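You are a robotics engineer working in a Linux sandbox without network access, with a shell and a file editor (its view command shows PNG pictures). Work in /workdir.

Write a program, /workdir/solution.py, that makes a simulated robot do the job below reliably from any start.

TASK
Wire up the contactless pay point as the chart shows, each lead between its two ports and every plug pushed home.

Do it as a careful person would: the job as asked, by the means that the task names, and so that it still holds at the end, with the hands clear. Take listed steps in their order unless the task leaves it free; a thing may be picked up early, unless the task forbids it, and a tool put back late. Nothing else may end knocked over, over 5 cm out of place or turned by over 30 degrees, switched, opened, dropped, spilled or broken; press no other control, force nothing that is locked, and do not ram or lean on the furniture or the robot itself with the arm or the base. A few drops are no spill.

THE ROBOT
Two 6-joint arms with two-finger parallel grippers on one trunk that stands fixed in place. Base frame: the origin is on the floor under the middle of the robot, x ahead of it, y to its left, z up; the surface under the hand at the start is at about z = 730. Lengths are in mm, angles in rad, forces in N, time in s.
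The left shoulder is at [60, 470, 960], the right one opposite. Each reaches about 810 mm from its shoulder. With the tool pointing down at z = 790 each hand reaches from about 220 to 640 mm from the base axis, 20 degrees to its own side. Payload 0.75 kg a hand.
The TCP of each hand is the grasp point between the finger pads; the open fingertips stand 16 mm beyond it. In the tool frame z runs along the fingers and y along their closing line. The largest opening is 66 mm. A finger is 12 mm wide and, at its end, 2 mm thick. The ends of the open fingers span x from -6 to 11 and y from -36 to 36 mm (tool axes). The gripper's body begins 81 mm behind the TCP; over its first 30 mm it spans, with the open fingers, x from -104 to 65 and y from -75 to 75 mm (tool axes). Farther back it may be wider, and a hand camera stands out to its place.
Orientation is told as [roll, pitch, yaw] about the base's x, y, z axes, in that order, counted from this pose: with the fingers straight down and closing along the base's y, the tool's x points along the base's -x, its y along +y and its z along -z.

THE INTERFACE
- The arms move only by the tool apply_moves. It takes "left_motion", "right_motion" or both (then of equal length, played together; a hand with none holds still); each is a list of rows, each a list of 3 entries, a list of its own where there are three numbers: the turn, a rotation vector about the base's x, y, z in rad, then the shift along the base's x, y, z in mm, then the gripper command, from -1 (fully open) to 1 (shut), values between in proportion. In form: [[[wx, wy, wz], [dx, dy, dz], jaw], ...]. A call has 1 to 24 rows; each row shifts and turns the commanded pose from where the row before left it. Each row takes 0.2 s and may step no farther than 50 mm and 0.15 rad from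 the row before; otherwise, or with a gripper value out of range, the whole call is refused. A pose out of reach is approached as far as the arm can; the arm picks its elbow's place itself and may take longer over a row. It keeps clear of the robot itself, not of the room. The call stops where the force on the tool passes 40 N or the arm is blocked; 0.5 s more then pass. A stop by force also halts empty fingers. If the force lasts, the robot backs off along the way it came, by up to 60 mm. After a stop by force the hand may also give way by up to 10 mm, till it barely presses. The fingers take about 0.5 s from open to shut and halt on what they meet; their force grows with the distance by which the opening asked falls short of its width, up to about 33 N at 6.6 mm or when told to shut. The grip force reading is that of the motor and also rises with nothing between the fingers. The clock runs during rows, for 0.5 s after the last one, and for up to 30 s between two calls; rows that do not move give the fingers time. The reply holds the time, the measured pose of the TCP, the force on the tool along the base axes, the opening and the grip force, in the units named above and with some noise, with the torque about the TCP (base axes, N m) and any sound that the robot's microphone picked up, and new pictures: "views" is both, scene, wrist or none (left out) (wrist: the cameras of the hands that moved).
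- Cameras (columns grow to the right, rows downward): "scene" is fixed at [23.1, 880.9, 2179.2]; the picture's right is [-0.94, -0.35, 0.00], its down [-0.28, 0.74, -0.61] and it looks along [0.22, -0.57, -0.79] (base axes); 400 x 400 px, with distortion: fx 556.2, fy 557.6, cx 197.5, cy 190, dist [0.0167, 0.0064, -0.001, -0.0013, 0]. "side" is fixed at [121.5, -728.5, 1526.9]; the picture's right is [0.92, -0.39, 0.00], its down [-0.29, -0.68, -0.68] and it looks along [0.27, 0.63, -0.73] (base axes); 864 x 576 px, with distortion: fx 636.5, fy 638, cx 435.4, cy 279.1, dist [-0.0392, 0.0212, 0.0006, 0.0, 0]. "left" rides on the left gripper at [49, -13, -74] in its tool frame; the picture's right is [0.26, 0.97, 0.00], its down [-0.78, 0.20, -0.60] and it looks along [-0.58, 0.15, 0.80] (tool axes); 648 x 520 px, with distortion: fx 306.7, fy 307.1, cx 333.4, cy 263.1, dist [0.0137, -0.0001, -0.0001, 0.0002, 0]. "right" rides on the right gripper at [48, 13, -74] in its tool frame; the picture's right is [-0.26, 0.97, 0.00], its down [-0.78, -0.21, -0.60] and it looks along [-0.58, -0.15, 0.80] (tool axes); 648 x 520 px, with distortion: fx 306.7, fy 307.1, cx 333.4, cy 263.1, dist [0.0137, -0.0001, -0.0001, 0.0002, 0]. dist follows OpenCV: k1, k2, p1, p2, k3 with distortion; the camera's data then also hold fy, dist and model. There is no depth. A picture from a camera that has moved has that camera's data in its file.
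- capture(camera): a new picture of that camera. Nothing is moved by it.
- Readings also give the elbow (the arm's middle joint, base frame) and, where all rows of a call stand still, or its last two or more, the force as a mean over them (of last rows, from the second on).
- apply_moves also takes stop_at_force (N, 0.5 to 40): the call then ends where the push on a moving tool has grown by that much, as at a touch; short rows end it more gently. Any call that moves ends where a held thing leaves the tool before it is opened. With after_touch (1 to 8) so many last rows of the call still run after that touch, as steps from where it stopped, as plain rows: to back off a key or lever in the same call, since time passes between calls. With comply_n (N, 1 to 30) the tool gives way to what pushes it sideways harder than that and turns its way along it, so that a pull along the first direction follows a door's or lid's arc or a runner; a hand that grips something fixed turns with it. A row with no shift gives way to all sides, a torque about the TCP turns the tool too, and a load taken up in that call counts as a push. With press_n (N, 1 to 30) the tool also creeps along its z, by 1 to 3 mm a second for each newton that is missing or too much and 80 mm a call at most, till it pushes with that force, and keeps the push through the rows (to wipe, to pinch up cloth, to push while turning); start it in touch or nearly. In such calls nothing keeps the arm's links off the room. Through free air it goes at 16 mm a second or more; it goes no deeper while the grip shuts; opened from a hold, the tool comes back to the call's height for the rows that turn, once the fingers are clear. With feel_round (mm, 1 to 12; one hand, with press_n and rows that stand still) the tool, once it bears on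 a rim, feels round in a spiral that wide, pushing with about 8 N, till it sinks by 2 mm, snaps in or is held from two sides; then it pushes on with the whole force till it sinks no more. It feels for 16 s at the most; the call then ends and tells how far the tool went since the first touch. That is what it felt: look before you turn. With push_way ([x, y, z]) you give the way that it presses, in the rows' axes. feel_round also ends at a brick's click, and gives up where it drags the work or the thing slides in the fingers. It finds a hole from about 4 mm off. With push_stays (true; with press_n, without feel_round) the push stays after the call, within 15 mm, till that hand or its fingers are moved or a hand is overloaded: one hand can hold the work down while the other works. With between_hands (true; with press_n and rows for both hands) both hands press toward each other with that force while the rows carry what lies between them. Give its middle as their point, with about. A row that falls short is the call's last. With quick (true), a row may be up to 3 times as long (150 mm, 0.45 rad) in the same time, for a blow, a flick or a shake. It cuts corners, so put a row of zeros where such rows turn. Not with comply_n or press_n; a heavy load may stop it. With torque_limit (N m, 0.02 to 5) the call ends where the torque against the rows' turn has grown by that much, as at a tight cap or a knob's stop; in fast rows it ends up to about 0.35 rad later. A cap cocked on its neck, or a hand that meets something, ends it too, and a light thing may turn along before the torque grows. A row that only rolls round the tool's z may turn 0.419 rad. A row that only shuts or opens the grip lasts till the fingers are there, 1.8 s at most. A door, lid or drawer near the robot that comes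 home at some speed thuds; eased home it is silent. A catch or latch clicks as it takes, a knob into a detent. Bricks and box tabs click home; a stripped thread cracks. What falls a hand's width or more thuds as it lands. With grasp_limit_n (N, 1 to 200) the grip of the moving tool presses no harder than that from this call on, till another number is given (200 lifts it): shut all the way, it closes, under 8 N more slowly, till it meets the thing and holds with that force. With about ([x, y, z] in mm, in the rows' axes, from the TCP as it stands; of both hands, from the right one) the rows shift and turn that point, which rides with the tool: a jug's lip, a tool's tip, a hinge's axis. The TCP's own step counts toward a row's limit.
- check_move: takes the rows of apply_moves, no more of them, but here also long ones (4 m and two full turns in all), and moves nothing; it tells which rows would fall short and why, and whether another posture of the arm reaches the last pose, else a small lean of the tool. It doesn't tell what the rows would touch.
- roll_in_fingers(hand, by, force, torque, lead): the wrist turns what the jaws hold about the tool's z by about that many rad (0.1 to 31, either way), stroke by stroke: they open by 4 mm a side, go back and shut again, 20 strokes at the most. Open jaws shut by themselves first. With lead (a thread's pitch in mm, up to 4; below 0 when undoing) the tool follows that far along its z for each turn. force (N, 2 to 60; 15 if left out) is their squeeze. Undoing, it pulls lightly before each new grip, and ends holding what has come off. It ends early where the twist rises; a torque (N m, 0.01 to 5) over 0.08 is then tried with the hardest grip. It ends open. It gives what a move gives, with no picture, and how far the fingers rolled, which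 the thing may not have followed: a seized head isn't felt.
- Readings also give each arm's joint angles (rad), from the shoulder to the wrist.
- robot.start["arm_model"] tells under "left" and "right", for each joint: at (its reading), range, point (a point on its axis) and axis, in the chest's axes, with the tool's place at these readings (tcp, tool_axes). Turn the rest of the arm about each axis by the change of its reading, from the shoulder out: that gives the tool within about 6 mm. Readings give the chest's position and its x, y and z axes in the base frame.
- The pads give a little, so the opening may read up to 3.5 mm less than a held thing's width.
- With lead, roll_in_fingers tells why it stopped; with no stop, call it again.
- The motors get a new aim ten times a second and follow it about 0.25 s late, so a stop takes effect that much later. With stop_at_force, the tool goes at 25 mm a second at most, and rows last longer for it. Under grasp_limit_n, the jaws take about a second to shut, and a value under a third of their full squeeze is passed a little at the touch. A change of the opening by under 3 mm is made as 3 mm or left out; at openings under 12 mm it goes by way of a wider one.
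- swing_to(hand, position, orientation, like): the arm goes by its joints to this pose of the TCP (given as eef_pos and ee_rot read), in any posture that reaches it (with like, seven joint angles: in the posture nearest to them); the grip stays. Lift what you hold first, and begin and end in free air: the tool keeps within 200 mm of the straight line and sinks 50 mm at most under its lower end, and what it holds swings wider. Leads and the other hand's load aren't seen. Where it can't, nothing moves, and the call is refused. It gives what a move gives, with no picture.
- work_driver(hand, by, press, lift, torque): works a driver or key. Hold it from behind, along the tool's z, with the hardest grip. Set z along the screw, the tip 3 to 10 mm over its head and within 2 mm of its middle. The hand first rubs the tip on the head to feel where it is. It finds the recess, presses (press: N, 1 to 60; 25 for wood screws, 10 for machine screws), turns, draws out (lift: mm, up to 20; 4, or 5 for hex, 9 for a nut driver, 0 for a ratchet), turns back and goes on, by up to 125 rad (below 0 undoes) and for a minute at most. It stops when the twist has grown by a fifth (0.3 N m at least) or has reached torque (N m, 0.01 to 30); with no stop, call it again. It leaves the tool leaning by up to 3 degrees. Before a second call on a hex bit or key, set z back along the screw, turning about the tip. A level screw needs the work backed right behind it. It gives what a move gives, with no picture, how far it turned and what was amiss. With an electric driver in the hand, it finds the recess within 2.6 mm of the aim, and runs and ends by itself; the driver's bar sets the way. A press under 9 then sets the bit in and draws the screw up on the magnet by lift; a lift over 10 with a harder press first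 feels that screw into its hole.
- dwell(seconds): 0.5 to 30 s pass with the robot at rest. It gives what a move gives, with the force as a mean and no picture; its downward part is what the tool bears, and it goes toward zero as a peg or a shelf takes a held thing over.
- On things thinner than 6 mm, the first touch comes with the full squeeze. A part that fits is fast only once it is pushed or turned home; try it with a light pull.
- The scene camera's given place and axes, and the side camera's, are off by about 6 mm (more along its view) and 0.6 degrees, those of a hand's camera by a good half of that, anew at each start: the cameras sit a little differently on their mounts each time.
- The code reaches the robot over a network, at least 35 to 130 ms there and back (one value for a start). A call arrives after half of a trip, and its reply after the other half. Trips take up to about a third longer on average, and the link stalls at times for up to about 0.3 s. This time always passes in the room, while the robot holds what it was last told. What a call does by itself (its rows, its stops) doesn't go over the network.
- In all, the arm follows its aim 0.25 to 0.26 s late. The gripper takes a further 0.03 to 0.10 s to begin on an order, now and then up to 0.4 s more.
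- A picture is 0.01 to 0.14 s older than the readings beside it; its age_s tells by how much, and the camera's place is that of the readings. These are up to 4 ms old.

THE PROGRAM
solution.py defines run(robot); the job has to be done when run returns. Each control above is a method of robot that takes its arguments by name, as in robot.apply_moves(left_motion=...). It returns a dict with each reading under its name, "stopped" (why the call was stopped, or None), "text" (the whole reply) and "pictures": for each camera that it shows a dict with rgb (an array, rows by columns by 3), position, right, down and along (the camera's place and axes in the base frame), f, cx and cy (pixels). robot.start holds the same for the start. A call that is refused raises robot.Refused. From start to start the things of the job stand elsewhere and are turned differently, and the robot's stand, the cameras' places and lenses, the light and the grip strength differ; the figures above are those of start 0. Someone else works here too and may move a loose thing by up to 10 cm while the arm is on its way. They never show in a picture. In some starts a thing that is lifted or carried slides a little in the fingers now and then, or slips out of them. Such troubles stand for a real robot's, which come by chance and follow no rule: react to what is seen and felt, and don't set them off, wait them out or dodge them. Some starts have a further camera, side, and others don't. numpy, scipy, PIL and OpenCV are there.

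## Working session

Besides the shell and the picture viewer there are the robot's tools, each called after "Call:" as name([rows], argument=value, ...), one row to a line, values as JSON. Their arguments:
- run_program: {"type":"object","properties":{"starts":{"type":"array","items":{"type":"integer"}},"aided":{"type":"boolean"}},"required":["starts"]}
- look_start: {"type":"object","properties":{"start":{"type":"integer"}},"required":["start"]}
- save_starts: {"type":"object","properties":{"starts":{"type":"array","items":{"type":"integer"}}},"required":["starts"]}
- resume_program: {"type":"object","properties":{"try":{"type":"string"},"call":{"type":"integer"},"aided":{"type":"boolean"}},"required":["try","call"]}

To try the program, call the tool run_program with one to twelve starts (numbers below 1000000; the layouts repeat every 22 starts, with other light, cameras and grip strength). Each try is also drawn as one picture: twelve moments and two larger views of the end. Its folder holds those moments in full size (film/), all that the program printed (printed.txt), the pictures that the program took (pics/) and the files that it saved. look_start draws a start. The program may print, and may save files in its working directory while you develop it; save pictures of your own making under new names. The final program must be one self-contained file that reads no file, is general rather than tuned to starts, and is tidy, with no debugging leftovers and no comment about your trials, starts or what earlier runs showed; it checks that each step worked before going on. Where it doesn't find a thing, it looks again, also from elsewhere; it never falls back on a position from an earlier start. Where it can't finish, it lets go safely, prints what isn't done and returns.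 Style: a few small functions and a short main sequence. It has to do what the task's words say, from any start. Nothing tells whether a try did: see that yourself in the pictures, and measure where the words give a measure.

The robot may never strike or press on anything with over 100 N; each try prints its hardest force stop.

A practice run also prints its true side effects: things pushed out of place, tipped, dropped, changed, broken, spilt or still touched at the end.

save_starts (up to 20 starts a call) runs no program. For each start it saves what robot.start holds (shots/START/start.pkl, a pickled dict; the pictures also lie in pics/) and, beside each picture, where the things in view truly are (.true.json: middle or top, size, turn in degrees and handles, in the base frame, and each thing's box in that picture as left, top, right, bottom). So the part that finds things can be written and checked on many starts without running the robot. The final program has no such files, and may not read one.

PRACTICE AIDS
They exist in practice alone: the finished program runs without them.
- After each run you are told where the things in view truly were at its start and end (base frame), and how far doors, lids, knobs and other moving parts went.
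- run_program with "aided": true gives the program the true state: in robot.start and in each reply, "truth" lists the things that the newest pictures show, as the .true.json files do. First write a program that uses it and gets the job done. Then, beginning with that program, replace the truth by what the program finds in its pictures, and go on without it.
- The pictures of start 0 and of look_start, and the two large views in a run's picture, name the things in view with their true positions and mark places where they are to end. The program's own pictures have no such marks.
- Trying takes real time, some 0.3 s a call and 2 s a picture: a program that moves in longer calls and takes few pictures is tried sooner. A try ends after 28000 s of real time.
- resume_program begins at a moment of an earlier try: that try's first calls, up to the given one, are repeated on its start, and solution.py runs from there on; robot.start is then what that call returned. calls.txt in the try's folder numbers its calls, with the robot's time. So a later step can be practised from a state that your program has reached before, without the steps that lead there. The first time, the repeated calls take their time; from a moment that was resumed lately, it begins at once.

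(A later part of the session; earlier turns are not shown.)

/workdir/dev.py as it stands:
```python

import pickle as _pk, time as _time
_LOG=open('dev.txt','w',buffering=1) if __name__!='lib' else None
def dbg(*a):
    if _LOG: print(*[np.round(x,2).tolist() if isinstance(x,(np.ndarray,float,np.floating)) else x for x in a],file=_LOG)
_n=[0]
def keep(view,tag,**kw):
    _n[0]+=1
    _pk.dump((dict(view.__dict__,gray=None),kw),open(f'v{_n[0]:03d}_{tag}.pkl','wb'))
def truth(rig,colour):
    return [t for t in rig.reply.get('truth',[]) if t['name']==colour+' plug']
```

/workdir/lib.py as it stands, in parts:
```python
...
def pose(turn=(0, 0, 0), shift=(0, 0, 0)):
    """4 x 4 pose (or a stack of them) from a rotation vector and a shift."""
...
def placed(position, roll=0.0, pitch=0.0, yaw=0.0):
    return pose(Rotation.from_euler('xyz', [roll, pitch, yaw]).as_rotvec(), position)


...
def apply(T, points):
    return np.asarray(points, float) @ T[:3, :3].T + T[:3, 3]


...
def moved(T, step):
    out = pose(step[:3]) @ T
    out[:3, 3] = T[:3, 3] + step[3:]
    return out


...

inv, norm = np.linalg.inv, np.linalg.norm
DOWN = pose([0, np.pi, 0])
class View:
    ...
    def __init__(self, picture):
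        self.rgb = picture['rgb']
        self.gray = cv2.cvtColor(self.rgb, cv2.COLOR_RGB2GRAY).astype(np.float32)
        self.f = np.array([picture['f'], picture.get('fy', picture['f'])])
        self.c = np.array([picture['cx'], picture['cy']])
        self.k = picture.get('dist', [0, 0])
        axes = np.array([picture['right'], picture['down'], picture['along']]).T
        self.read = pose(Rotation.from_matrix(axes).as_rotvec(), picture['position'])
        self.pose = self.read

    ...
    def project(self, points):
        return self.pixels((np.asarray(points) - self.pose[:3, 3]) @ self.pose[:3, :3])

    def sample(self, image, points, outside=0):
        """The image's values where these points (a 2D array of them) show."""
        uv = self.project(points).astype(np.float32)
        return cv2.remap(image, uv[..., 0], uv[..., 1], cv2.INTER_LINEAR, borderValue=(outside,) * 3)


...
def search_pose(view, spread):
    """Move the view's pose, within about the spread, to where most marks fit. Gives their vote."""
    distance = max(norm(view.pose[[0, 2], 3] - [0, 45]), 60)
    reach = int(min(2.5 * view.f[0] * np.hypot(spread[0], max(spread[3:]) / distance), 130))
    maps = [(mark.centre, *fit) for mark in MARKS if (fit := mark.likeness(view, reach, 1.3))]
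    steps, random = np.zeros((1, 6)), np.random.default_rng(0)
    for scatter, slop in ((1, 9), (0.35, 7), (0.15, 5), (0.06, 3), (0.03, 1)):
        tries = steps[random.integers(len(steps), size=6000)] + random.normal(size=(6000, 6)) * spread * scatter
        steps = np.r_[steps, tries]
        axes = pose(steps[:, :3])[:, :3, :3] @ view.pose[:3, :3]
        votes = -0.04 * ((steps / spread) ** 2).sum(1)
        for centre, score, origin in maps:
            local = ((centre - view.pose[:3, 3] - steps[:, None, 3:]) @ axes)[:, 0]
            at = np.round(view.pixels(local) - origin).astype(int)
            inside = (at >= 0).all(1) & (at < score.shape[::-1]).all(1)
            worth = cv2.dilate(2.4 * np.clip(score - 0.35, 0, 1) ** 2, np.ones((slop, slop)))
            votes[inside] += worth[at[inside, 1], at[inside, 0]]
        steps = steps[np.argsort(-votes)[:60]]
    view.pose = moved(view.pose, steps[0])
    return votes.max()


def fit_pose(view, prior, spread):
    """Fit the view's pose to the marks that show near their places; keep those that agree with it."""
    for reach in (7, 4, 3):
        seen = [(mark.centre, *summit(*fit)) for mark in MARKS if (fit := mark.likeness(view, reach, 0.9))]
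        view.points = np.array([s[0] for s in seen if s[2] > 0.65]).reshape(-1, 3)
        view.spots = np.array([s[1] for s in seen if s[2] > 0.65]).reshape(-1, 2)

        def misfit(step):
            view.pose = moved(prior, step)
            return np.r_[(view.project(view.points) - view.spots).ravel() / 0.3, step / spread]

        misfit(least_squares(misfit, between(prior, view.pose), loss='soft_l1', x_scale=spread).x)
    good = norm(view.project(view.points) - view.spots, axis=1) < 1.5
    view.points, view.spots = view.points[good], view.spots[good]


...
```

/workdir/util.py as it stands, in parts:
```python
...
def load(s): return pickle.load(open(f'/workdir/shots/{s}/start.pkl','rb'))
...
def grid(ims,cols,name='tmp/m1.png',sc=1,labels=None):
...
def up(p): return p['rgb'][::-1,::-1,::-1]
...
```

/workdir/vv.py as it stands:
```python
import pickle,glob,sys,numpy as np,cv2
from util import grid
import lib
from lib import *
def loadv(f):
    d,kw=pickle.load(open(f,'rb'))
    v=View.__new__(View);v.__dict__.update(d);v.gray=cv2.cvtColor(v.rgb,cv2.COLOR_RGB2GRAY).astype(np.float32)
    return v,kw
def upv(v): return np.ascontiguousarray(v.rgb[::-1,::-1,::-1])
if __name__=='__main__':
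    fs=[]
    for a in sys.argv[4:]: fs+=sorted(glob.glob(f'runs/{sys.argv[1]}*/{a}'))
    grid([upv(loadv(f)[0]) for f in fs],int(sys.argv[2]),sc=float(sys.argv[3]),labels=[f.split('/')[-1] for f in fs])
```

```bash
cd /workdir; cat > t12.py <<'E'
from vv import *
def top(vs,z=3,x0=-290,x1=10,y0=-420,y1=440,s=.9):
    xs=np.arange(x1,x0,-1/s);ys=np.arange(y1,y0,-1/s)
    X=np.stack(np.broadcast_arrays(xs[:,None],ys[None,:],z),-1).astype(float)
    best=np.zeros(X.shape[:2]);out=np.zeros(X.shape,np.uint8)
    for v in vs:
        im=v.sample(v.rgb,X);w=v.sample(cv2.erode((v.gray>55).astype(np.float32),np.ones((15,15))),X)
        d=v.pose[:3,3]-X;w=(w+.05*(im.sum(2)>0))*d[...,2]/norm(d,axis=2)**2
        out[w>best]=im[w>best];best=np.maximum(best,w)
    return out[:,:,::-1]
if __name__=='__main__':
    ims=[]
    for s in range(11):
        fs=sorted(glob.glob(f'runs/009_start{s}/v*'));ims.append(top([loadv(fs[i])[0] for i in(6,7,8,15,16,17)]))
    grid(ims,2,labels=range(11))
E
python t12.py
```

```text
(no output)
```

View /workdir/tmp/m1.png

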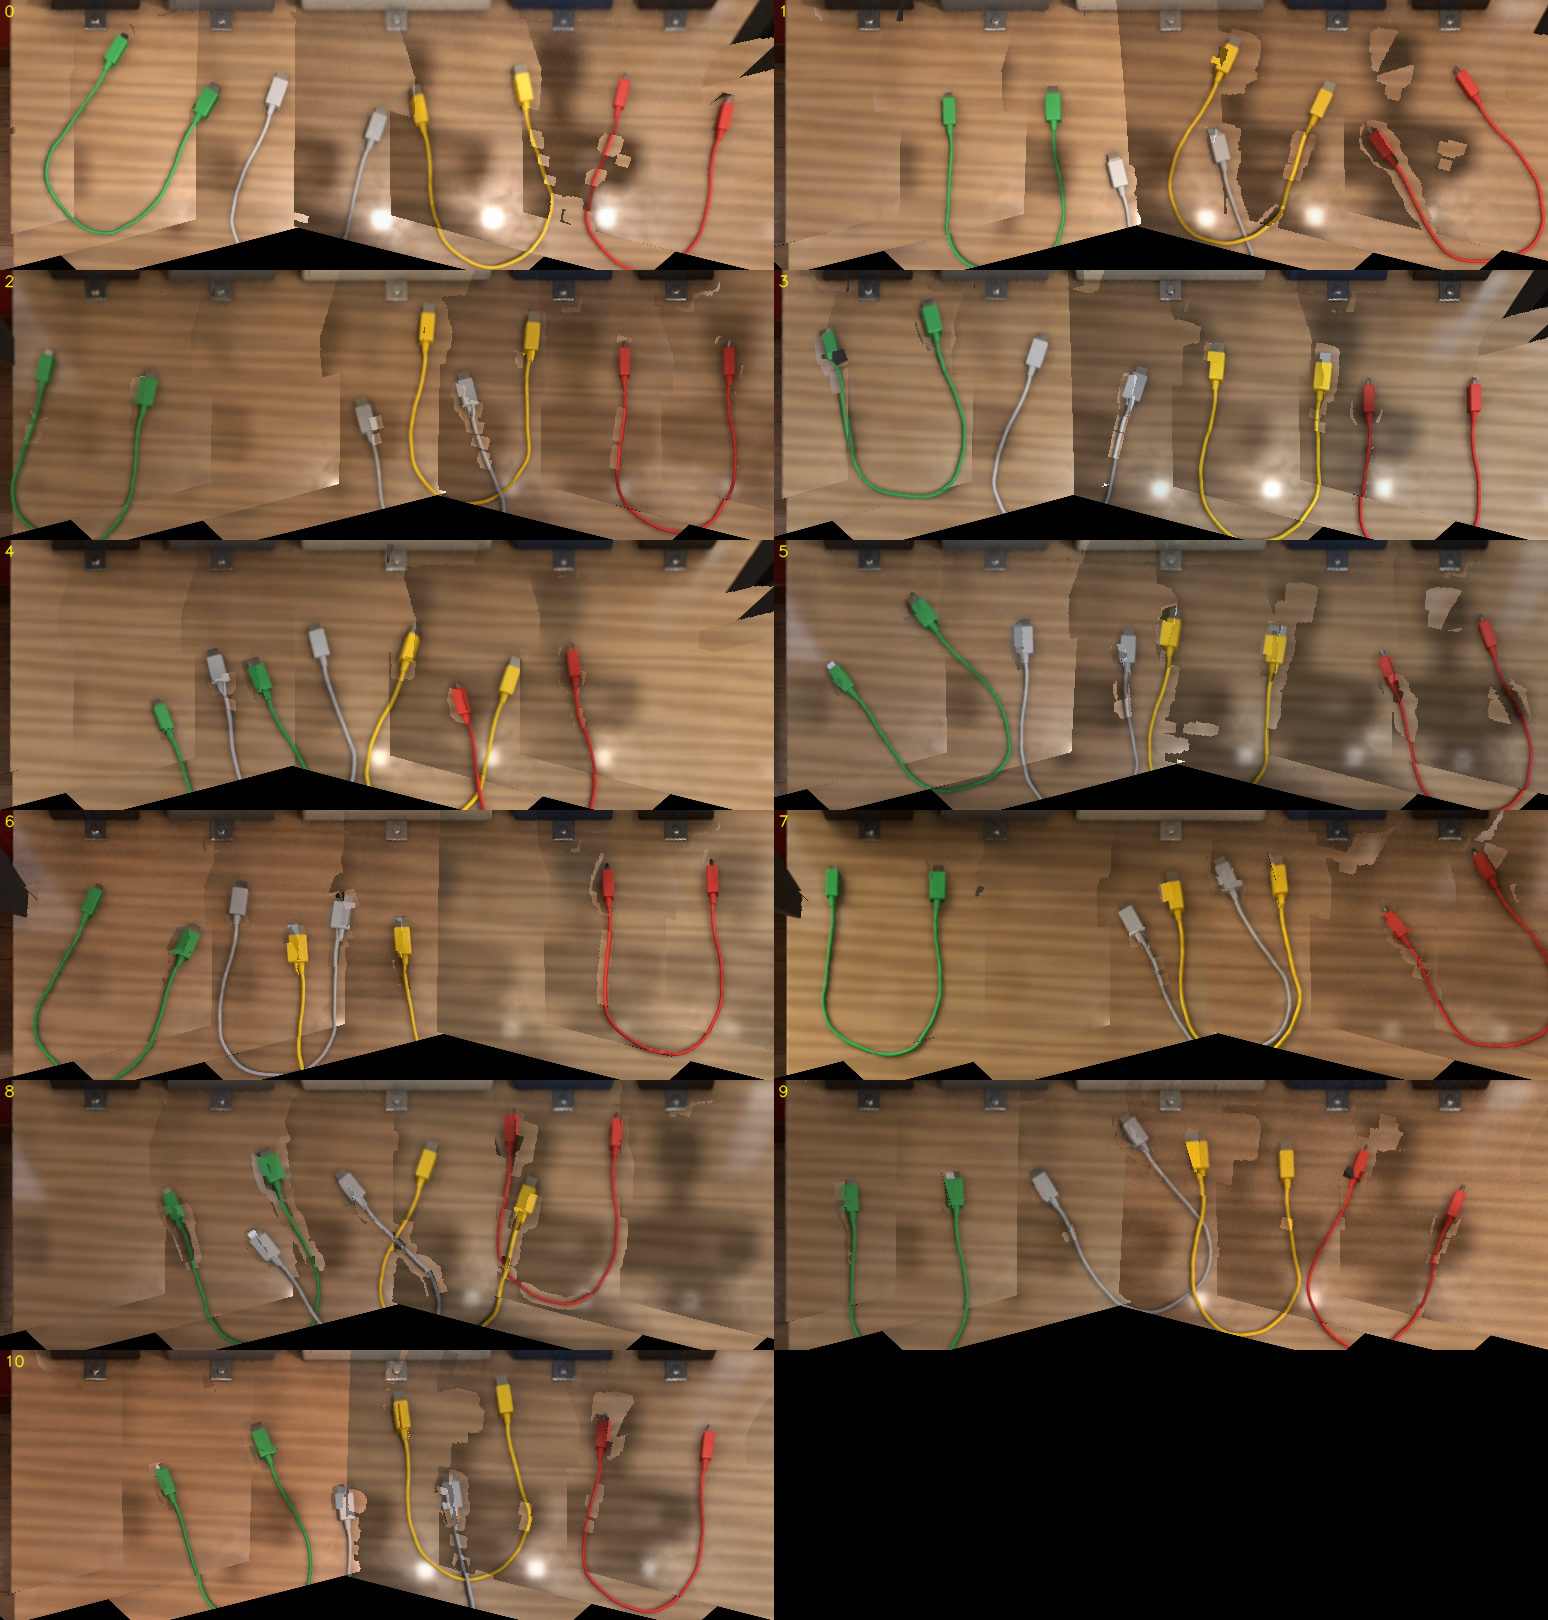

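```bash
cd /workdir; cat > t13.py <<'E'
from vv import *
np.set_printoptions(linewidth=200,suppress=True,precision=2)
out={}
for s in range(11):
  fs=sorted(glob.glob(f'runs/009_start{s}/v*'))
  for i in(1,2,6,7,8,10,11,15,16,17):
    v,kw=loadv(fs[i]);X=np.stack(np.meshgrid(np.arange(-250,-30,4.),np.arange(-400,400,4.),[0.]),-1)[:,:,0]
    px=v.sample(v.rgb,X).reshape(-1,3).astype(float);px=px[px.sum(1)>170];wood=np.median(px,0)
    out.setdefault('wood',[]).append(np.r_[np.log(wood[[0,2]]/wood[1]),wood[1]])
    for t in kw['truth']:
        if not t['name'].endswith('plug'): continue
        c=np.array(t['centre'])-[kw['row'][3]*0+0,0,0];c=apply(inv(pose(kw['row'][:3],kw['row'][3:])),c);c[2]=8
        col=t['name'].split()[0]
        P=c+np.stack(np.meshgrid(np.arange(-14,15.),np.arange(-14,15.),[0.]),-1)[:,:,0]
        uv=v.project(c)
        if not(30<uv[0]<620 and 20<uv[1]<215): continue
        p=v.sample(v.rgb,P).reshape(-1,3).astype(float)+4;l=np.log(p/wood);ab=l[:,[0,2]]-l[:,1:2]
        k=np.argsort(-ab@dict(green=[-1,0],grey=[-.6,.8],red=[1,.3],yellow=[0,-1])[col])[40:160]
        out.setdefault(col,[]).append(np.r_[np.median(ab[k],0),np.median(l[k].mean(1))])
for k,a in out.items(): print(k,len(a),*np.percentile(a,[0,5,50,95,100],axis=0).T)
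E
python t13.py
```

```text
wood 110 [0.2  0.21 0.27 0.34 0.37] [-0.49 -0.45 -0.34 -0.28 -0.24] [ 83.    91.   104.   137.65 158.  ]
green 52 [-1.25 -1.17 -1.02 -0.89 -0.12] [-0.36 -0.34 -0.29 -0.21  0.16] [-1.18 -0.68 -0.25 -0.09 -0.06]
grey 116 [-0.3  -0.27 -0.23 -0.2  -0.11] [0.18 0.28 0.32 0.37 0.4 ] [-3.56 -0.46  0.4   0.54  0.67]
yellow 110 [-0.1  -0.09 -0.04  0.1   0.12] [-2.2  -1.77 -1.26  0.08  0.13] [-1.39 -1.14 -0.12  0.22  0.34]
red 34 [-0.07  0.71  0.88  1.01  1.05] [-0.11 -0.07  0.16  0.21  0.21] [-1.12 -1.11 -0.42 -0.09 -0.02]
```

```bash
cd /workdir; python - <<'E'
s=open('src/b_geom.py').read()
s=s.replace('''inv, norm = np.linalg.inv''','''def grid(xs, ys, z):
    return np.stack(np.broadcast_arrays(xs[:, None], ys[None], z), -1).astype(float)


def climb(worth, spread, tries, stages):
    """Random search, ever narrower, for the step of most worth within about the spread."""
    steps, random = np.zeros((1, 6)), np.random.default_rng(0)
    for scatter, slop in stages:
        more = steps[random.integers(len(steps), size=tries)] + random.normal(size=(tries, 6)) * spread * scatter
        steps = np.r_[steps, more]
        values = worth(steps, slop)
        steps = steps[np.argsort(-values)[:tries // 100]]
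    return steps[0], values.max()


inv, norm = np.linalg.inv''')
s=s.replace('''        uv = self.project(points).astype(np.float32)
        return cv2.remap(image, uv[..., 0], uv[..., 1], cv2.INTER_LINEAR, borderValue=(outside,) * 3)
''','''        return values_at(image, self.project(points), outside)


def values_at(image, pixels, outside=0):
    return cv2.remap(image, np.float32(pixels), None, cv2.INTER_LINEAR, borderValue=(outside,) * 3)
''')
open('src/b_geom.py','w').write(s)
s=open('src/c_marks.py').read()
a=s.index("    steps, random = np.zeros((1, 6))");b=s.index("def fit_pose")
s=s[:a]+'''
    def votes(steps, slop):
        axes = pose(steps[:, :3])[:, :3, :3] @ view.pose[:3, :3]
        total = -0.04 * ((steps / spread) ** 2).sum(1)
        for centre, score, origin in maps:
            local = ((centre - view.pose[:3, 3] - steps[:, None, 3:]) @ axes)[:, 0]
            at = np.round(view.pixels(local) - origin).astype(int)
            inside = (at >= 0).all(1) & (at < score.shape[::-1]).all(1)
            worth = cv2.dilate(2.4 * np.clip(score - 0.35, 0, 1) ** 2, np.ones((slop, slop)))
            total[inside] += worth[at[inside, 1], at[inside, 0]]
        return total

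    step, vote = climb(votes, spread, 6000, ((1, 9), (0.35, 7), (0.15, 5), (0.06, 3), (0.03, 1)))
    view.pose = moved(view.pose, step)
    return vote


'''+s[b:]
open('src/c_marks.py','w').write(s)
E
sed -i 's/^from util import grid$/from util import grid as montage/' vv.py; sed -i 's/    grid(\[upv/    montage([upv/' vv.py
cat > src/f_plugs.py <<'E'
# ---------------------------------------------------------------- seeing plugs

# A plug's frame: from the middle of its body, x toward its metal tip, z up.
PLUGS = {'usb-c': (14, 9, 7), 'usb-a': (17, 10, 10), 'rj45': (15, 13, 14), 'barrel': (12, 12, 11)}  # width, height, tip
BODY, BOOT, BEVEL = 28, 11, 1.2
KINDS = {'grey': ['usb-a'], 'yellow': ['rj45'], 'green': ['usb-a', 'usb-c'], 'red': ['barrel']}
HUES = {'grey': (-0.23, 0.32), 'yellow': (-0.04, -1.2), 'green': (-1.0, -0.29), 'red': (0.88, 0.16)}  # against the wood
TABLE_X, TABLE_Y = np.arange(-290, -16, 2.0), np.arange(-480, 440, 2.0)


def tint(view, colour):
    """How much each pixel has this lead's colour, from 0 to 1."""
    if colour not in view.tints:
        table = view.sample(view.rgb, grid(TABLE_X[::3], TABLE_Y[::3], 0)).reshape(-1, 3)
        wood = np.median(np.r_[table[table.sum(1) > 170], [[137, 104, 74]]], axis=0)
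        light = np.log((cv2.GaussianBlur(np.float32(view.rgb), (0, 0), 0.8) + 4) / np.float32(wood))
        x, y = np.float32(HUES[colour]) / norm(HUES[colour]) ** 2
        red, blue = light[..., 0] - light[..., 1], light[..., 2] - light[..., 1]
        along, across = red * x + blue * y, red * y - blue * x
        bright = np.clip(4 * (light.mean(2) + (0.65 if colour == 'grey' else 1.5)), 0, 1)
        view.tints[colour] = np.float32(np.clip(1.7 * along - 0.45, 0, 1) * np.clip(2 - 4 * abs(across), 0, 1) * bright)
    return view.tints[colour]


def solids(kind):
    """Points on the hulls of a plug's body and of its boot."""
    width, height, _ = PLUGS[kind]
    ways = np.stack(np.meshgrid(*[[0, 0.5, 1]] * 3), -1).reshape(-1, 3)[1:]
    corner = np.array([BODY, width, height]) / 2 - BEVEL + BEVEL * ways / norm(ways, axis=1, keepdims=True)
    body = (np.stack(np.meshgrid(*[[-1, 1]] * 3), -1).reshape(-1, 1, 3) * corner).reshape(-1, 3)
    turn = np.linspace(0, 2 * np.pi, 16, endpoint=False)
    boot = [np.c_[0 * turn - BODY / 2 - back, radius * np.cos(turn), radius * np.sin(turn)]
            for back, radius in ((0, 3.8), (BOOT, 2.7), (BOOT + 8, 2.0))]
    return body, np.concatenate(boot)


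def outline(view, place, kind):
    """Points of the plug that lie on its outline in the picture, and the outward ways there."""
    clouds, points, normals = solids(kind), [], []
    flat = [np.float32(view.project(apply(place, cloud))) for cloud in clouds]
    hulls = [cv2.convexHull(f, returnPoints=False)[:, 0] for f in flat]
    for part in (0, 1):
        for a, b in zip(hulls[part], np.roll(hulls[part], -1)):
            start, run, step = clouds[part][a], clouds[part][b] - clouds[part][a], flat[part][b] - flat[part][a]
            count = int(norm(step) / norm(view.pose[:3, 3] - place[:3, 3]) ** -1 / view.f[0] / (1 + part))
            for share in (np.arange(count) + 0.5) / max(count, 1):
                inside = cv2.pointPolygonTest(flat[1 - part][hulls[1 - part]], tuple(flat[part][a] + share * step), True)
                if inside < -2 and start[0] + share * run[0] > -BODY / 2 - BOOT:
                    points.append(start + share * run)
                    normals.append(np.array([step[1], -step[0]]) / norm(step))
    return np.reshape(points, (-1, 3)), np.reshape(normals, (-1, 2))


def strangeness(view, place, colour):
    """How far each pixel's colour lies from that of the plug at this place; shade counts for little."""
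    inner = apply(place, grid(np.linspace(-11, 11, 9), np.linspace(-4, 4, 5), 3))
    weight = view.sample(tint(view, colour), inner)[..., None] ** 2 + 1e-4
    own = np.float32((view.sample(view.rgb, inner) * weight).sum((0, 1)) / weight.sum() + 1)
    image = cv2.GaussianBlur(np.float32(view.rgb), (0, 0), 0.7) / np.float32(norm(own))
    along = image @ (own / norm(own))
    return np.sqrt(np.maximum((image ** 2).sum(2) - along ** 2, 0) + (0.2 * (along - 1)) ** 2)


def fit_plug(view, guess, colour, kind, spread):
    """The plug's pose within about the spread round the guess, and the share of its outline that shows there."""
    scale = view.f[0] / norm(view.pose[:3, 3] - guess[:3, 3])
    points, normals = outline(view, guess, kind)
    if len(points) < 30:
        return guess, 0

    def pixels(steps):
        T = guess @ pose(steps[..., :3], steps[..., 3:])
        return view.project(points @ T[..., :3, :3].swapaxes(-1, -2) + T[..., None, :3, 3])

    def worth(steps, slop):
        spots, out = pixels(steps), normals * max(slop * scale, 1)
        inside, outside = (values_at(tint(view, colour), spots + way * out) for way in (-1, 1))
        return (inside - 0.8 * outside).mean(1) - 0.004 * ((steps / spread) ** 2).sum(1)

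    step = climb(worth, spread, 600, ((1, 2.5), (0.4, 1.5), (0.2, 1), (0.1, 0.7)))[0]
    strange = strangeness(view, guess @ pose(step[:3], step[3:]), colour)
    for reach in (max(1.2 * scale, 2.5), 2.5, 2):
        points, normals = outline(view, guess @ pose(step[:3], step[3:]), kind)
        if len(points) < 30:
            return guess, 0
        offsets, spots = np.arange(-reach - 1, reach + 1.1, 0.25), pixels(step)
        profile = values_at(strange, spots[:, None] + offsets[:, None] * normals[:, None], 1)
        rise = (profile[:, 8:] - profile[:, :-8]) * (profile[:, :-8] < 0.3)
        edges, clear = spots + offsets[4:-4][rise.argmax(1), None] * normals, np.clip(rise.max(1) / 0.05 - 0.3, 0, 1)

        def misfit(s):
            miss = ((pixels(s) - edges) * normals).sum(1)
            return np.r_[0.5 * clear * miss / 0.4 / np.sqrt(1 + (miss / 0.8) ** 2), s / spread]

        step = least_squares(misfit, step, x_scale=spread, max_nfev=12).x
    near = abs(((pixels(step) - edges) * normals).sum(1)) < 1
    tinted = values_at(tint(view, colour), (pixels(step) - max(scale, 2) * normals)[None]).mean()
    return guess @ pose(step[:3], step[3:]), (clear * near).mean() * min(2 * tinted, 1)


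def stencil(yaw):
    """Weights round a plug's middle, seen from above: for its colour on it, against it round about."""
    x, y, _ = np.moveaxis(apply(placed([0, 0, 0], yaw=-yaw), grid(*[np.arange(-44, 45, 2.0)] * 2, 0)), -1, 0)
    on = (abs(x) < 13) & (abs(y) < 6) | (x < 0) & (x > -34) & (abs(y) < 2)
    off = (abs(x) < 20) & (abs(abs(y) - 15) < 3) | (abs(x - 24) < 5) & (abs(y) < 14) | (abs(x + 28) < 7) & (abs(abs(y) - 10) < 3)
    return np.float32(on / on.sum() - off / off.sum())


YAWS = np.linspace(-np.pi, np.pi, 32, endpoint=False)
STENCILS = [stencil(yaw) for yaw in YAWS]
ON_TABLE = np.array([0.02, 0.02, 0.12, 3, 3, 0.7])


def plugs_in(view, colour):
    """The plugs of this colour that lie on the table in a picture: quality, kind and pose."""
    top = view.sample(tint(view, colour), grid(TABLE_X, TABLE_Y, 6))
    fits = np.array([cv2.filter2D(top, -1, s) + 0.03 * np.cos(yaw) for s, yaw in zip(STENCILS, YAWS)])
    found = []
    for _ in range(5):
        k, i, j = np.unravel_index(fits.argmax(), fits.shape)
        if fits[k, i, j] < 0.3:
            break
        fits[:, max(i - 9, 0):i + 10, max(j - 9, 0):j + 10] = 0
        readings = []
        for kind in KINDS[colour]:
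            guess = placed([TABLE_X[i], TABLE_Y[j], PLUGS[kind][1] / 2], yaw=YAWS[k])
            place, quality = fit_plug(view, guess, colour, kind, ON_TABLE)
            readings.append((quality, kind, place))
        found.append(max(readings, key=lambda r: r[0]))
    return found


E
sed -i 's/        self.pose = self.read$/        self.pose, self.tints = self.read, {}/' src/b_geom.py
sed -i 's/v.__dict__.update(d);/v.__dict__.update(d);v.tints={};/' vv.py
sed -i 's/dict(view.__dict__,gray=None)/dict(view.__dict__,gray=None,tints=None)/' dev.py
cat >> vv.py <<'E'
def crop(v,T,kind,txt='',size=130,marg=32):
    c=v.project(T[:3,3]);w=int(marg*307/norm(v.pose[:3,3]-T[:3,3]));c=np.clip(c,0,[647,519]).astype(int)
    im=np.pad(v.rgb[:,:,::-1],((w,w),(w,w),(0,0)))[c[1]:c[1]+2*w,c[0]:c[0]+2*w];sc=size/(2*w)
    im=cv2.resize(im,(size,size),interpolation=cv2.INTER_CUBIC)
    P,N=outline(v,T,kind)
    for p in P: cv2.circle(im,tuple(np.round((v.project(apply(T,p))-c+w+.5)*sc-.5).astype(int)),0 if size<200 else 1,(255,0,255),-1)
    im=np.ascontiguousarray(im[::-1,::-1]);cv2.putText(im,txt,(2,11),0,.38,(0,255,255),1,cv2.LINE_AA);return im
E
cat > t14.py <<'E'
from vv import *
import time
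np.set_printoptions(linewidth=200,suppress=True,precision=2)
R=[];t0=time.time()
for s in eval(sys.argv[1]):
  fs=sorted(glob.glob(f'runs/009_start{s}/v*'))
  for i in(1,2,6,7,8,10,11,15,16,17):
    v,kw=loadv(fs[i]);W=inv(pose(kw['row'][:3],kw['row'][3:]))
    for col in KINDS:
        tr=[(apply(W,t['centre']),t) for t in kw['truth'] if t['name']==col+' plug']
        for q,kind,T in plugs_in(v,col):
            k=int(np.argmin([norm(c[:2]-T[:2,3]) for c,_ in tr]));c,t=tr[k];yaw=np.arctan2(T[1,0],T[0,0])
            dy=(np.degrees(yaw)-t['yaw']-90+180)%360-180
            R.append(dict(s=s,i=i,col=col,k=k,q=q,kind=kind,T=T,d=norm(c[:2]-T[:2,3]),dy=dy,okkind=t['size'][0]==PLUGS[kind][0],cam=v.pose[:3,3],im=crop(v,T,kind,f'{s}/{i} {q:.2f} {kind[-1]}')))
print(time.time()-t0);pickle.dump(R,open(sys.argv[2],'wb'))
E
cat > t15.py <<'E'
from vv import *
np.set_printoptions(linewidth=200,suppress=True,precision=2)
R=pickle.load(open('tmp/a.pkl','rb'))+pickle.load(open('tmp/b.pkl','rb'))
good=lambda r:r['d']<16 and abs(r['dy'])<8 and r['okkind']
for col in KINDS:
    g=[r for r in R if r['col']==col and good(r)];b=[r for r in R if r['col']==col and not good(r)]
    best={}
    for r in g:
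        if r['i'] in(6,7,8,15,16,17): best[r['s'],r['k']]=max(best.get((r['s'],r['k']),0),r['q'])
    print(col,len(g),np.percentile([r['q'] for r in g],[0,10,50,100]),'bad',np.sort([r['q'] for r in b])[::-1][:8],len(b),'best',len(best),np.sort(list(best.values()))[:4],'yaw sd',np.std([r['dy'] for r in g]).round(2),'dz',np.mean([r['T'][2,3]-PLUGS[r['kind']][1]/2 for r in g if r['q']>.6]).round(2))
b=sorted([r for r in R if not good(r)],key=lambda r:-r['q'])[:24];g=sorted([r for r in R if good(r)],key=lambda r:r['q'])
montage([r['im'] for r in b+g[:24]+g[24::len(g)//23][:24]],12)
E
cat src/*.py > lib.py; export OMP_NUM_THREADS=1; python t14.py 'range(0,11,2)' tmp/a.pkl & python t14.py 'range(1,11,2)' tmp/b.pkl; wait; python t15.py
```

```text
87.13657426834106
104.16608691215515
grey 126 [0.13 0.32 0.58 0.96] bad [0.74 0.72 0.72 0.7  0.7  0.69 0.69 0.69] 384 best 22 [0.59 0.6  0.78 0.82] yaw sd 1.04 dz -0.47
yellow 141 [0.03 0.15 0.51 0.94] bad [0.65 0.65 0.64 0.54 0.46 0.45 0.44 0.43] 261 best 22 [0.48 0.56 0.66 0.69] yaw sd 2.35 dz -0.13
green 81 [0.15 0.42 0.88 1.  ] bad [0.87 0.84 0.67 0.66 0.66 0.64 0.62 0.62] 176 best 22 [0.75 0.85 0.89 0.92] yaw sd 1.45 dz -0.14
red 71 [0.23 0.6  0.89 1.  ] bad [0.82 0.81 0.78 0.77 0.75 0.71 0.67 0.63] 153 best 22 [0.82 0.9  0.91 0.92] yaw sd 1.38 dz -0.04
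```

View /workdir/tmp/m1.png

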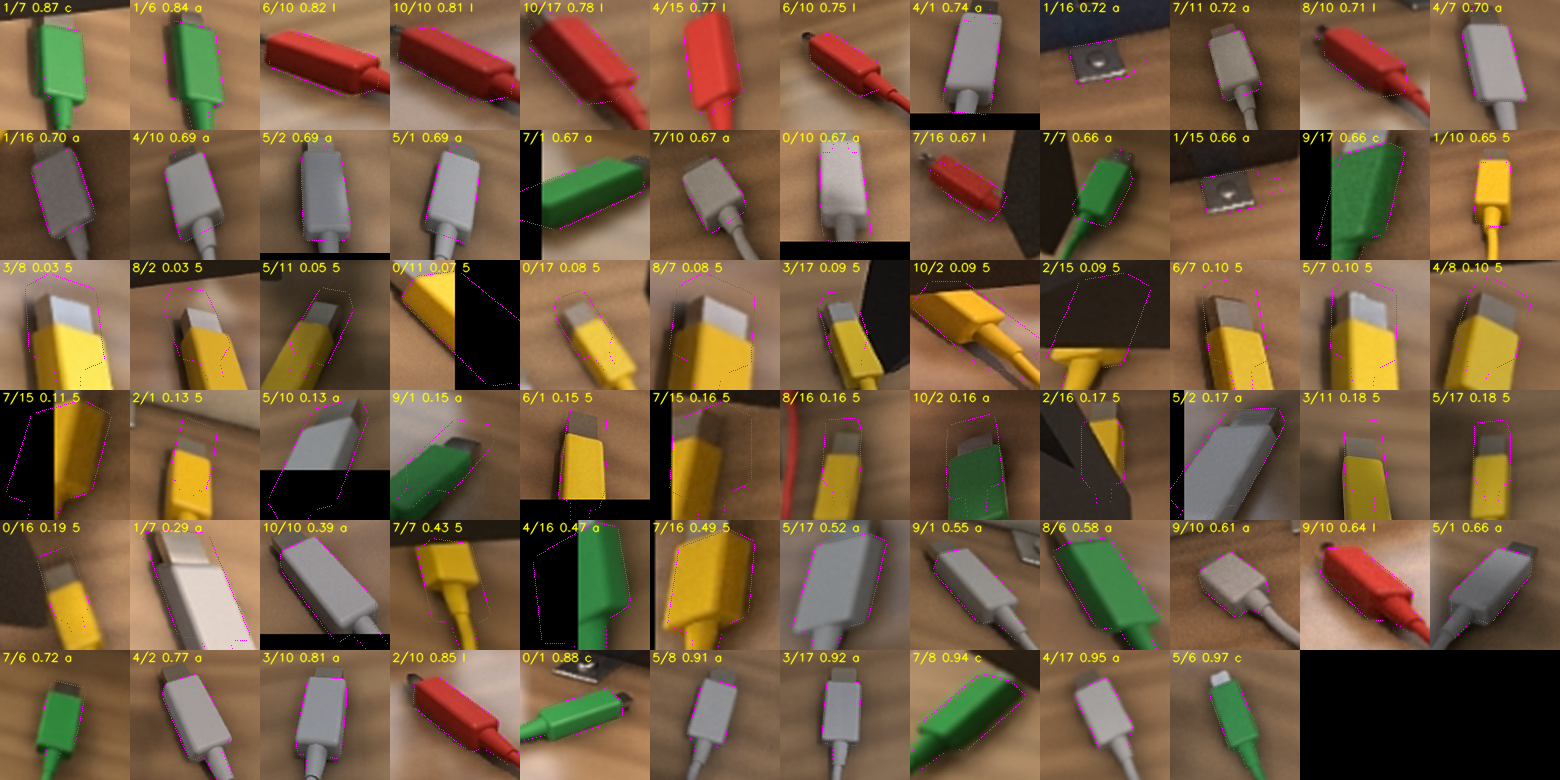

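```bash
cd /workdir; python - <<'E'
s=open('src/f_plugs.py').read()
s=s.replace("for back, radius in ((0, 3.8), (BOOT, 2.7), (BOOT + 8, 2.0))]","for back, radius in ((0, 3.8), (2 * BOOT, 1.6))]")
s=s.replace("int(norm(step) / norm(view.pose[:3, 3] - place[:3, 3]) ** -1 / view.f[0] / (1 + part))","int(min(norm(step) / scale, norm(run)) / (1 + part))")
s=s.replace("    clouds, points, normals = solids(kind), [], []\n","    clouds, points, normals, scale = solids(kind), [], [], view.scale(place)\n")
s=s.replace("scale = view.f[0] / norm(view.pose[:3, 3] - guess[:3, 3])","scale = view.scale(guess)")
a=s.index("def stencil");
s=s[:a]+'''def stencil(yaw):
    """Weights round a plug's middle, seen from above: for its colour on it, against it round about."""
    x, y, _ = abs(np.moveaxis(apply(placed([40, 0, 0]) @ placed([0, 0, 0], yaw=-yaw), grid(*[np.arange(-44, 45, 2.0)] * 2, 0)), -1, 0))
    x -= 40
    on = (abs(x) < 13) & (y < 6) | (abs(x + 22) < 16) & (y < 2.5)
    off = (abs(x) < 20) & (abs(y - 15) < 3) | (abs(x - 32) < 7) & (y < 8) | (abs(x + 28) < 7) & (abs(y - 10) < 3)
    return np.float32(on / on.sum() - off / off.sum())


YAWS = np.linspace(-np.pi, np.pi, 32, endpoint=False)
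STENCILS = [stencil(yaw) for yaw in YAWS]
ON_TABLE = np.array([0.02, 0.02, 0.12, 3, 3, 0.7])


def tail(view, place, colour):
    """How clearly a lead leaves the back of the plug, from 0 to 1."""
    across = view.sample(tint(view, colour), apply(place, grid(np.arange(-34, -21.0), np.arange(-12, 13.0), 0)), np.nan)
    return np.clip(np.nan_to_num(2 * np.mean(across[:, 9:16].max(1) - across[:, [0, 2, -3, -1]].mean(1)), nan=0.5), 0, 1)


def plugs_in(view, colour):
    """The plugs of this colour that lie on the table in a picture: quality, kind and pose."""
    top = view.sample(tint(view, colour), grid(TABLE_X, TABLE_Y, 6))
    fits = np.array([cv2.filter2D(top, -1, s) + 0.1 * np.cos(yaw) for s, yaw in zip(STENCILS, YAWS)])
    found = []
    for _ in range(5):
        k, i, j = np.unravel_index(fits.argmax(), fits.shape)
        if fits[k, i, j] < 0.45:
            break
        fits[:, np.hypot(TABLE_X[:, None] - TABLE_X[i], TABLE_Y - TABLE_Y[j]) < 30] = 0
        readings = []
        for kind in KINDS[colour]:
            place = placed([TABLE_X[i], TABLE_Y[j], PLUGS[kind][1] / 2], yaw=YAWS[k])
            place, quality = fit_plug(view, place, colour, kind, ON_TABLE)
            readings.append((quality * tail(view, place, colour), kind, place))
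        found.append(max(readings, key=lambda r: r[0]))
    return found


'''
open('src/f_plugs.py','w').write(s)
s=open('src/b_geom.py').read()
s=s.replace("    def sample(self",'''    def scale(self, place):
        """Pixels to the mm at this pose."""
        return self.f[0] / max((place - self.pose)[:3, 3] @ self.pose[:3, 2], 20)

    def sample(self''')
open('src/b_geom.py','w').write(s)
E
cat src/*.py > lib.py; export OMP_NUM_THREADS=1; python t14.py 'range(0,11,2)' tmp/a.pkl & python t14.py 'range(1,11,2)' tmp/b.pkl; wait; python t15.py
```

```text
65.83995819091797
78.91120338439941
grey 124 [0.   0.17 0.5  0.96] bad [0.35 0.29 0.28 0.28 0.27 0.27 0.26 0.25] 312 best 22 [0.57 0.58 0.81 0.82] yaw sd 1.14 dz -0.29
yellow 121 [0.08 0.23 0.51 0.93] bad [0.33 0.32 0.31 0.28 0.28 0.27 0.26 0.26] 156 best 22 [0.39 0.47 0.65 0.69] yaw sd 1.85 dz -0.14
green 71 [0.18 0.4  0.88 1.  ] bad [0.86 0.85 0.65 0.64 0.48 0.45 0.44 0.39] 132 best 22 [0.74 0.8  0.89 0.89] yaw sd 0.81 dz -0.06
red 67 [0.   0.54 0.87 1.  ] bad [0.44 0.37 0.37 0.36 0.36 0.35 0.35 0.35] 125 best 22 [0.75 0.85 0.9  0.9 ] yaw sd 0.86 dz -0.05
```

View /workdir/tmp/m1.png

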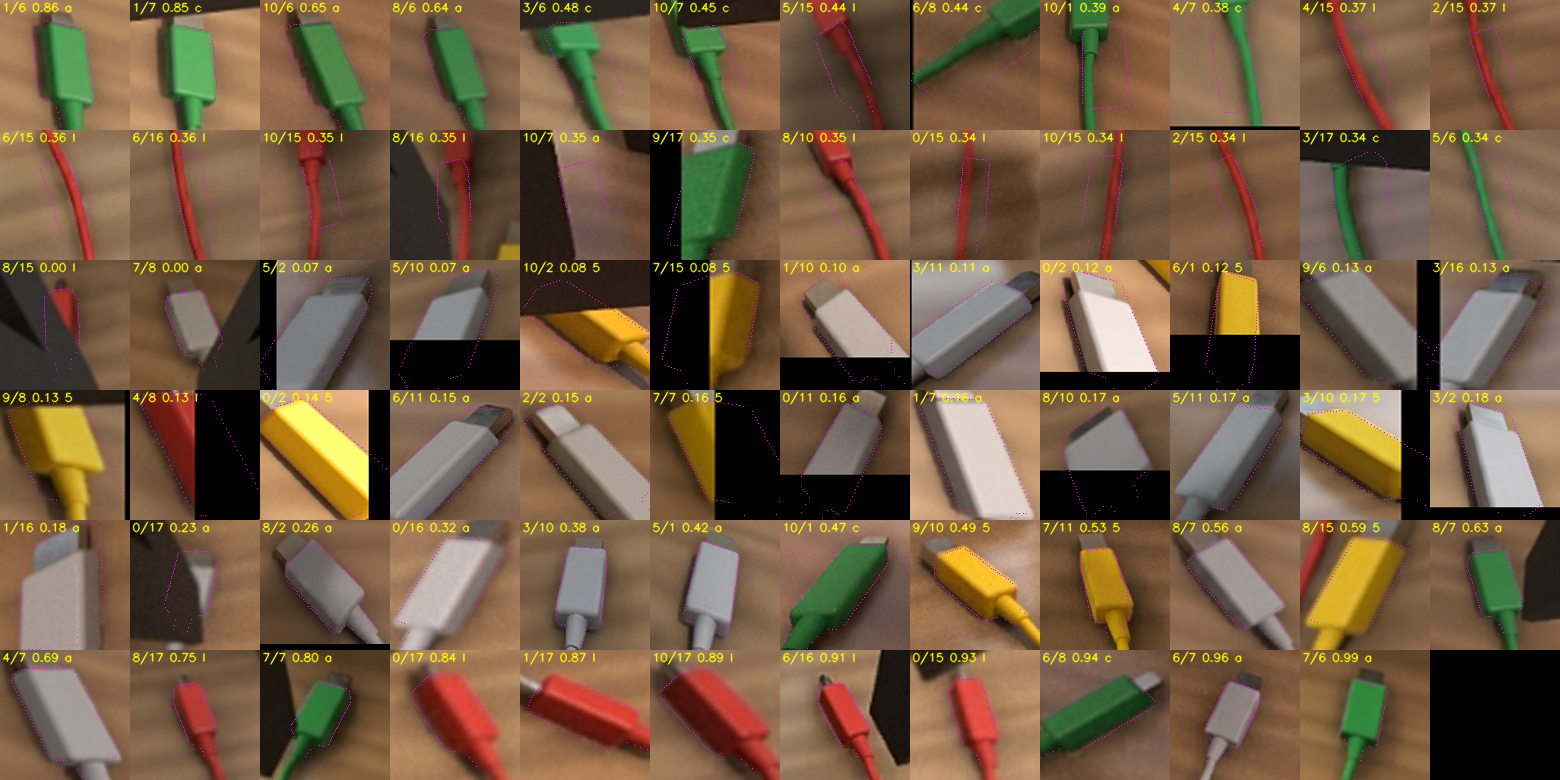

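```bash
cd /workdir; python - <<'E'
s=open('src/f_plugs.py').read()
a=s.index("def fit_plug");b=s.index("def stencil")
s=s[:a]+'''def edges_near(strange, spots, normals, reach):
    """Where the plug's colour ends along each normal, within the reach, and how clear that is (0 to 1)."""
    offsets = np.arange(-reach - 1, reach + 1.1, 0.25)
    profile = values_at(strange, spots[:, None] + offsets[:, None] * normals[:, None], 1)
    rise = (profile[:, 8:] - profile[:, :-8]) * np.clip(2 - profile[:, :-8] / 0.2, 0, 1)
    return spots + offsets[4:-4][rise.argmax(1), None] * normals, np.clip(rise.max(1) / 0.04 - 0.3, 0, 1)


def fit_plug(view, guess, colour, kind, spread):
    """The plug's pose within about the spread round the guess, and the share of its outline that shows there."""
    scale, strange = view.scale(guess), strangeness(view, guess, colour)
    points, normals = outline(view, guess, kind)

    def pixels(steps):
        T = guess @ pose(steps[..., :3], steps[..., 3:])
        return view.project(points @ T[..., :3, :3].swapaxes(-1, -2) + T[..., None, :3, 3])

    def worth(steps, slop):
        inside, outside = pixels(steps) + np.multiply.outer([-1, 1], normals[None] * max(slop * scale, 1))
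        rise = np.clip((values_at(strange, outside) - values_at(strange, inside, 1)) / 0.1, 0, 1)
        return (values_at(tint(view, colour), inside) * (0.3 + rise)).mean(1) - 0.003 * ((steps / spread) ** 2).sum(1)

    def misfit(s):
        miss = ((pixels(s) - edges) * normals).sum(1)
        return np.r_[1.2 * clear * miss / np.sqrt(1 + (miss / 0.8) ** 2), s / spread]

    if len(points) < 30:
        return guess, 0
    step = climb(worth, spread, 600, ((1, 2.5), (0.5, 1.7), (0.3, 1), (0.15, 0.7), (0.08, 0.5)))[0]
    for reach in (max(scale, 2), 2, 2):
        points, normals = outline(view, guess @ pose(step[:3], step[3:]), kind)
        if len(points) < 30:
            return guess, 0
        edges, clear = edges_near(strange, pixels(step), normals, reach)
        step = least_squares(misfit, step, x_scale=spread, max_nfev=8).x
    near = abs(((pixels(step) - edges) * normals).sum(1)) < 1
    tinted = values_at(tint(view, colour), (pixels(step) - max(scale, 2) * normals)[None])[0]
    return guess @ pose(step[:3], step[3:]), (clear * near * np.minimum(2.5 * tinted, 1)).mean()


'''+s[b:]
s=s.replace("fits[k, i, j] < 0.45","fits[k, i, j] < 0.55")
open('src/f_plugs.py','w').write(s)
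E
cat > t16.py <<'E'
from vv import *
import lib
np.set_printoptions(linewidth=200,suppress=True,precision=2)
R=pickle.load(open('tmp/a.pkl','rb'))+pickle.load(open('tmp/b.pkl','rb'))
good=lambda r:r['d']<16 and abs(r['dy'])<8 and r['okkind']
out={}
for s in(0,1,2,5,6,8,9,10):
  fs=sorted(glob.glob(f'runs/009_start{s}/v*'));V=[loadv(f)[0] for f in fs]
  for col in KINDS:
    for k in(0,1):
      g=[r for r in R if r['s']==s and r['col']==col and r['k']==k and good(r)]
      if not g: continue
      r0=max(g,key=lambda r:r['q']);kind=r0['kind'];obs=[]
      for v in V:
        if not((v.project(r0['T'][:3,3])>[40,40])&(v.project(r0['T'][:3,3])<[608,330])).all(): continue
        T,q=fit_plug(v,r0['T'],col,kind,np.array([.02,.02,.03,1.5,1.5,1.5]))
        if q<.5: continue
        P,N=outline(v,T,kind);E,cl=edges_near(strangeness(v,T,col),v.project(apply(T,P)),N,2.5);obs.append((v,P,N,E,cl))
      if len(obs)<3: continue
      W,H,_=PLUGS[kind]
      def res(x):
        o=[x[4:]/1.5]
        for v,P,N,E,cl in obs:
            Q=P.copy();b=P[:,0]>-14.01;Q[b]+=np.sign(P[b])*x[4:7]/2*(abs(P[b])>np.array([14,W/2,H/2])-1.3);Q[~b,1:]*=1+x[7]/3.3
            o.append(cl*((v.project(apply(r0['T']@pose([0,0,x[3]/20],x[:3]),Q))-E)*N).sum(1)/.5)
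        return np.concatenate(o)
      x=least_squares(res,np.zeros(8),loss='cauchy').x
      out.setdefault((col,kind),[]).append(np.r_[r0['T'][2,3]+x[2]-H/2,x[4:]])
for k,a in out.items(): print(k,len(a),'dz,dL,dW,dH,dboot',np.median(a,0),np.std(a,0))
E
cat src/*.py > lib.py; export OMP_NUM_THREADS=1; python t14.py 'range(0,11,2)' tmp/a.pkl & python t14.py 'range(1,11,2)' tmp/b.pkl; wait; python t15.py; python t16.py
```

```text
52.11792469024658
61.081608295440674
grey 128 [0.   0.2  0.55 0.97] bad [0.38 0.33 0.33 0.3  0.29 0.28 0.27 0.27] 196 best 22 [0.62 0.63 0.86 0.87] yaw sd 0.8 dz -0.28
yellow 122 [0.11 0.2  0.53 0.99] bad [0.42 0.36 0.34 0.33 0.29 0.28 0.25 0.22] 55 best 22 [0.19 0.41 0.76 0.77] yaw sd 1.4 dz -0.11
green 77 [0.23 0.36 0.89 1.  ] bad [0.85 0.39 0.38 0.35 0.29 0.29 0.27 0.25] 24 best 22 [0.83 0.86 0.89 0.91] yaw sd 0.98 dz -0.06
red 65 [0.22 0.56 0.87 1.  ] bad [0.43 0.41 0.4  0.39 0.39 0.38 0.37 0.37] 48 best 22 [0.81 0.85 0.91 0.91] yaw sd 0.82 dz -0.04
('grey', 'usb-a') 13 dz,dL,dW,dH,dboot [-1.1   0.84 -0.32 -0.75  0.06] [0.71 0.43 0.26 1.99 0.11]
('yellow', 'rj45') 14 dz,dL,dW,dH,dboot [-1.44  1.55 -0.39 -0.56  0.15] [1.08 0.68 0.41 0.96 0.12]
('green', 'usb-c') 8 dz,dL,dW,dH,dboot [-1.43  1.38 -0.21 -0.38  0.44] [0.72 0.32 0.26 1.12 0.19]
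('green', 'usb-a') 8 dz,dL,dW,dH,dboot [-1.53  1.61 -0.42 -0.07  0.5 ] [0.46 0.37 0.24 1.07 0.17]
('red', 'barrel') 16 dz,dL,dW,dH,dboot [-2.01  1.43 -0.17  0.47  0.58] [0.67 0.31 0.17 0.62 0.18]
```

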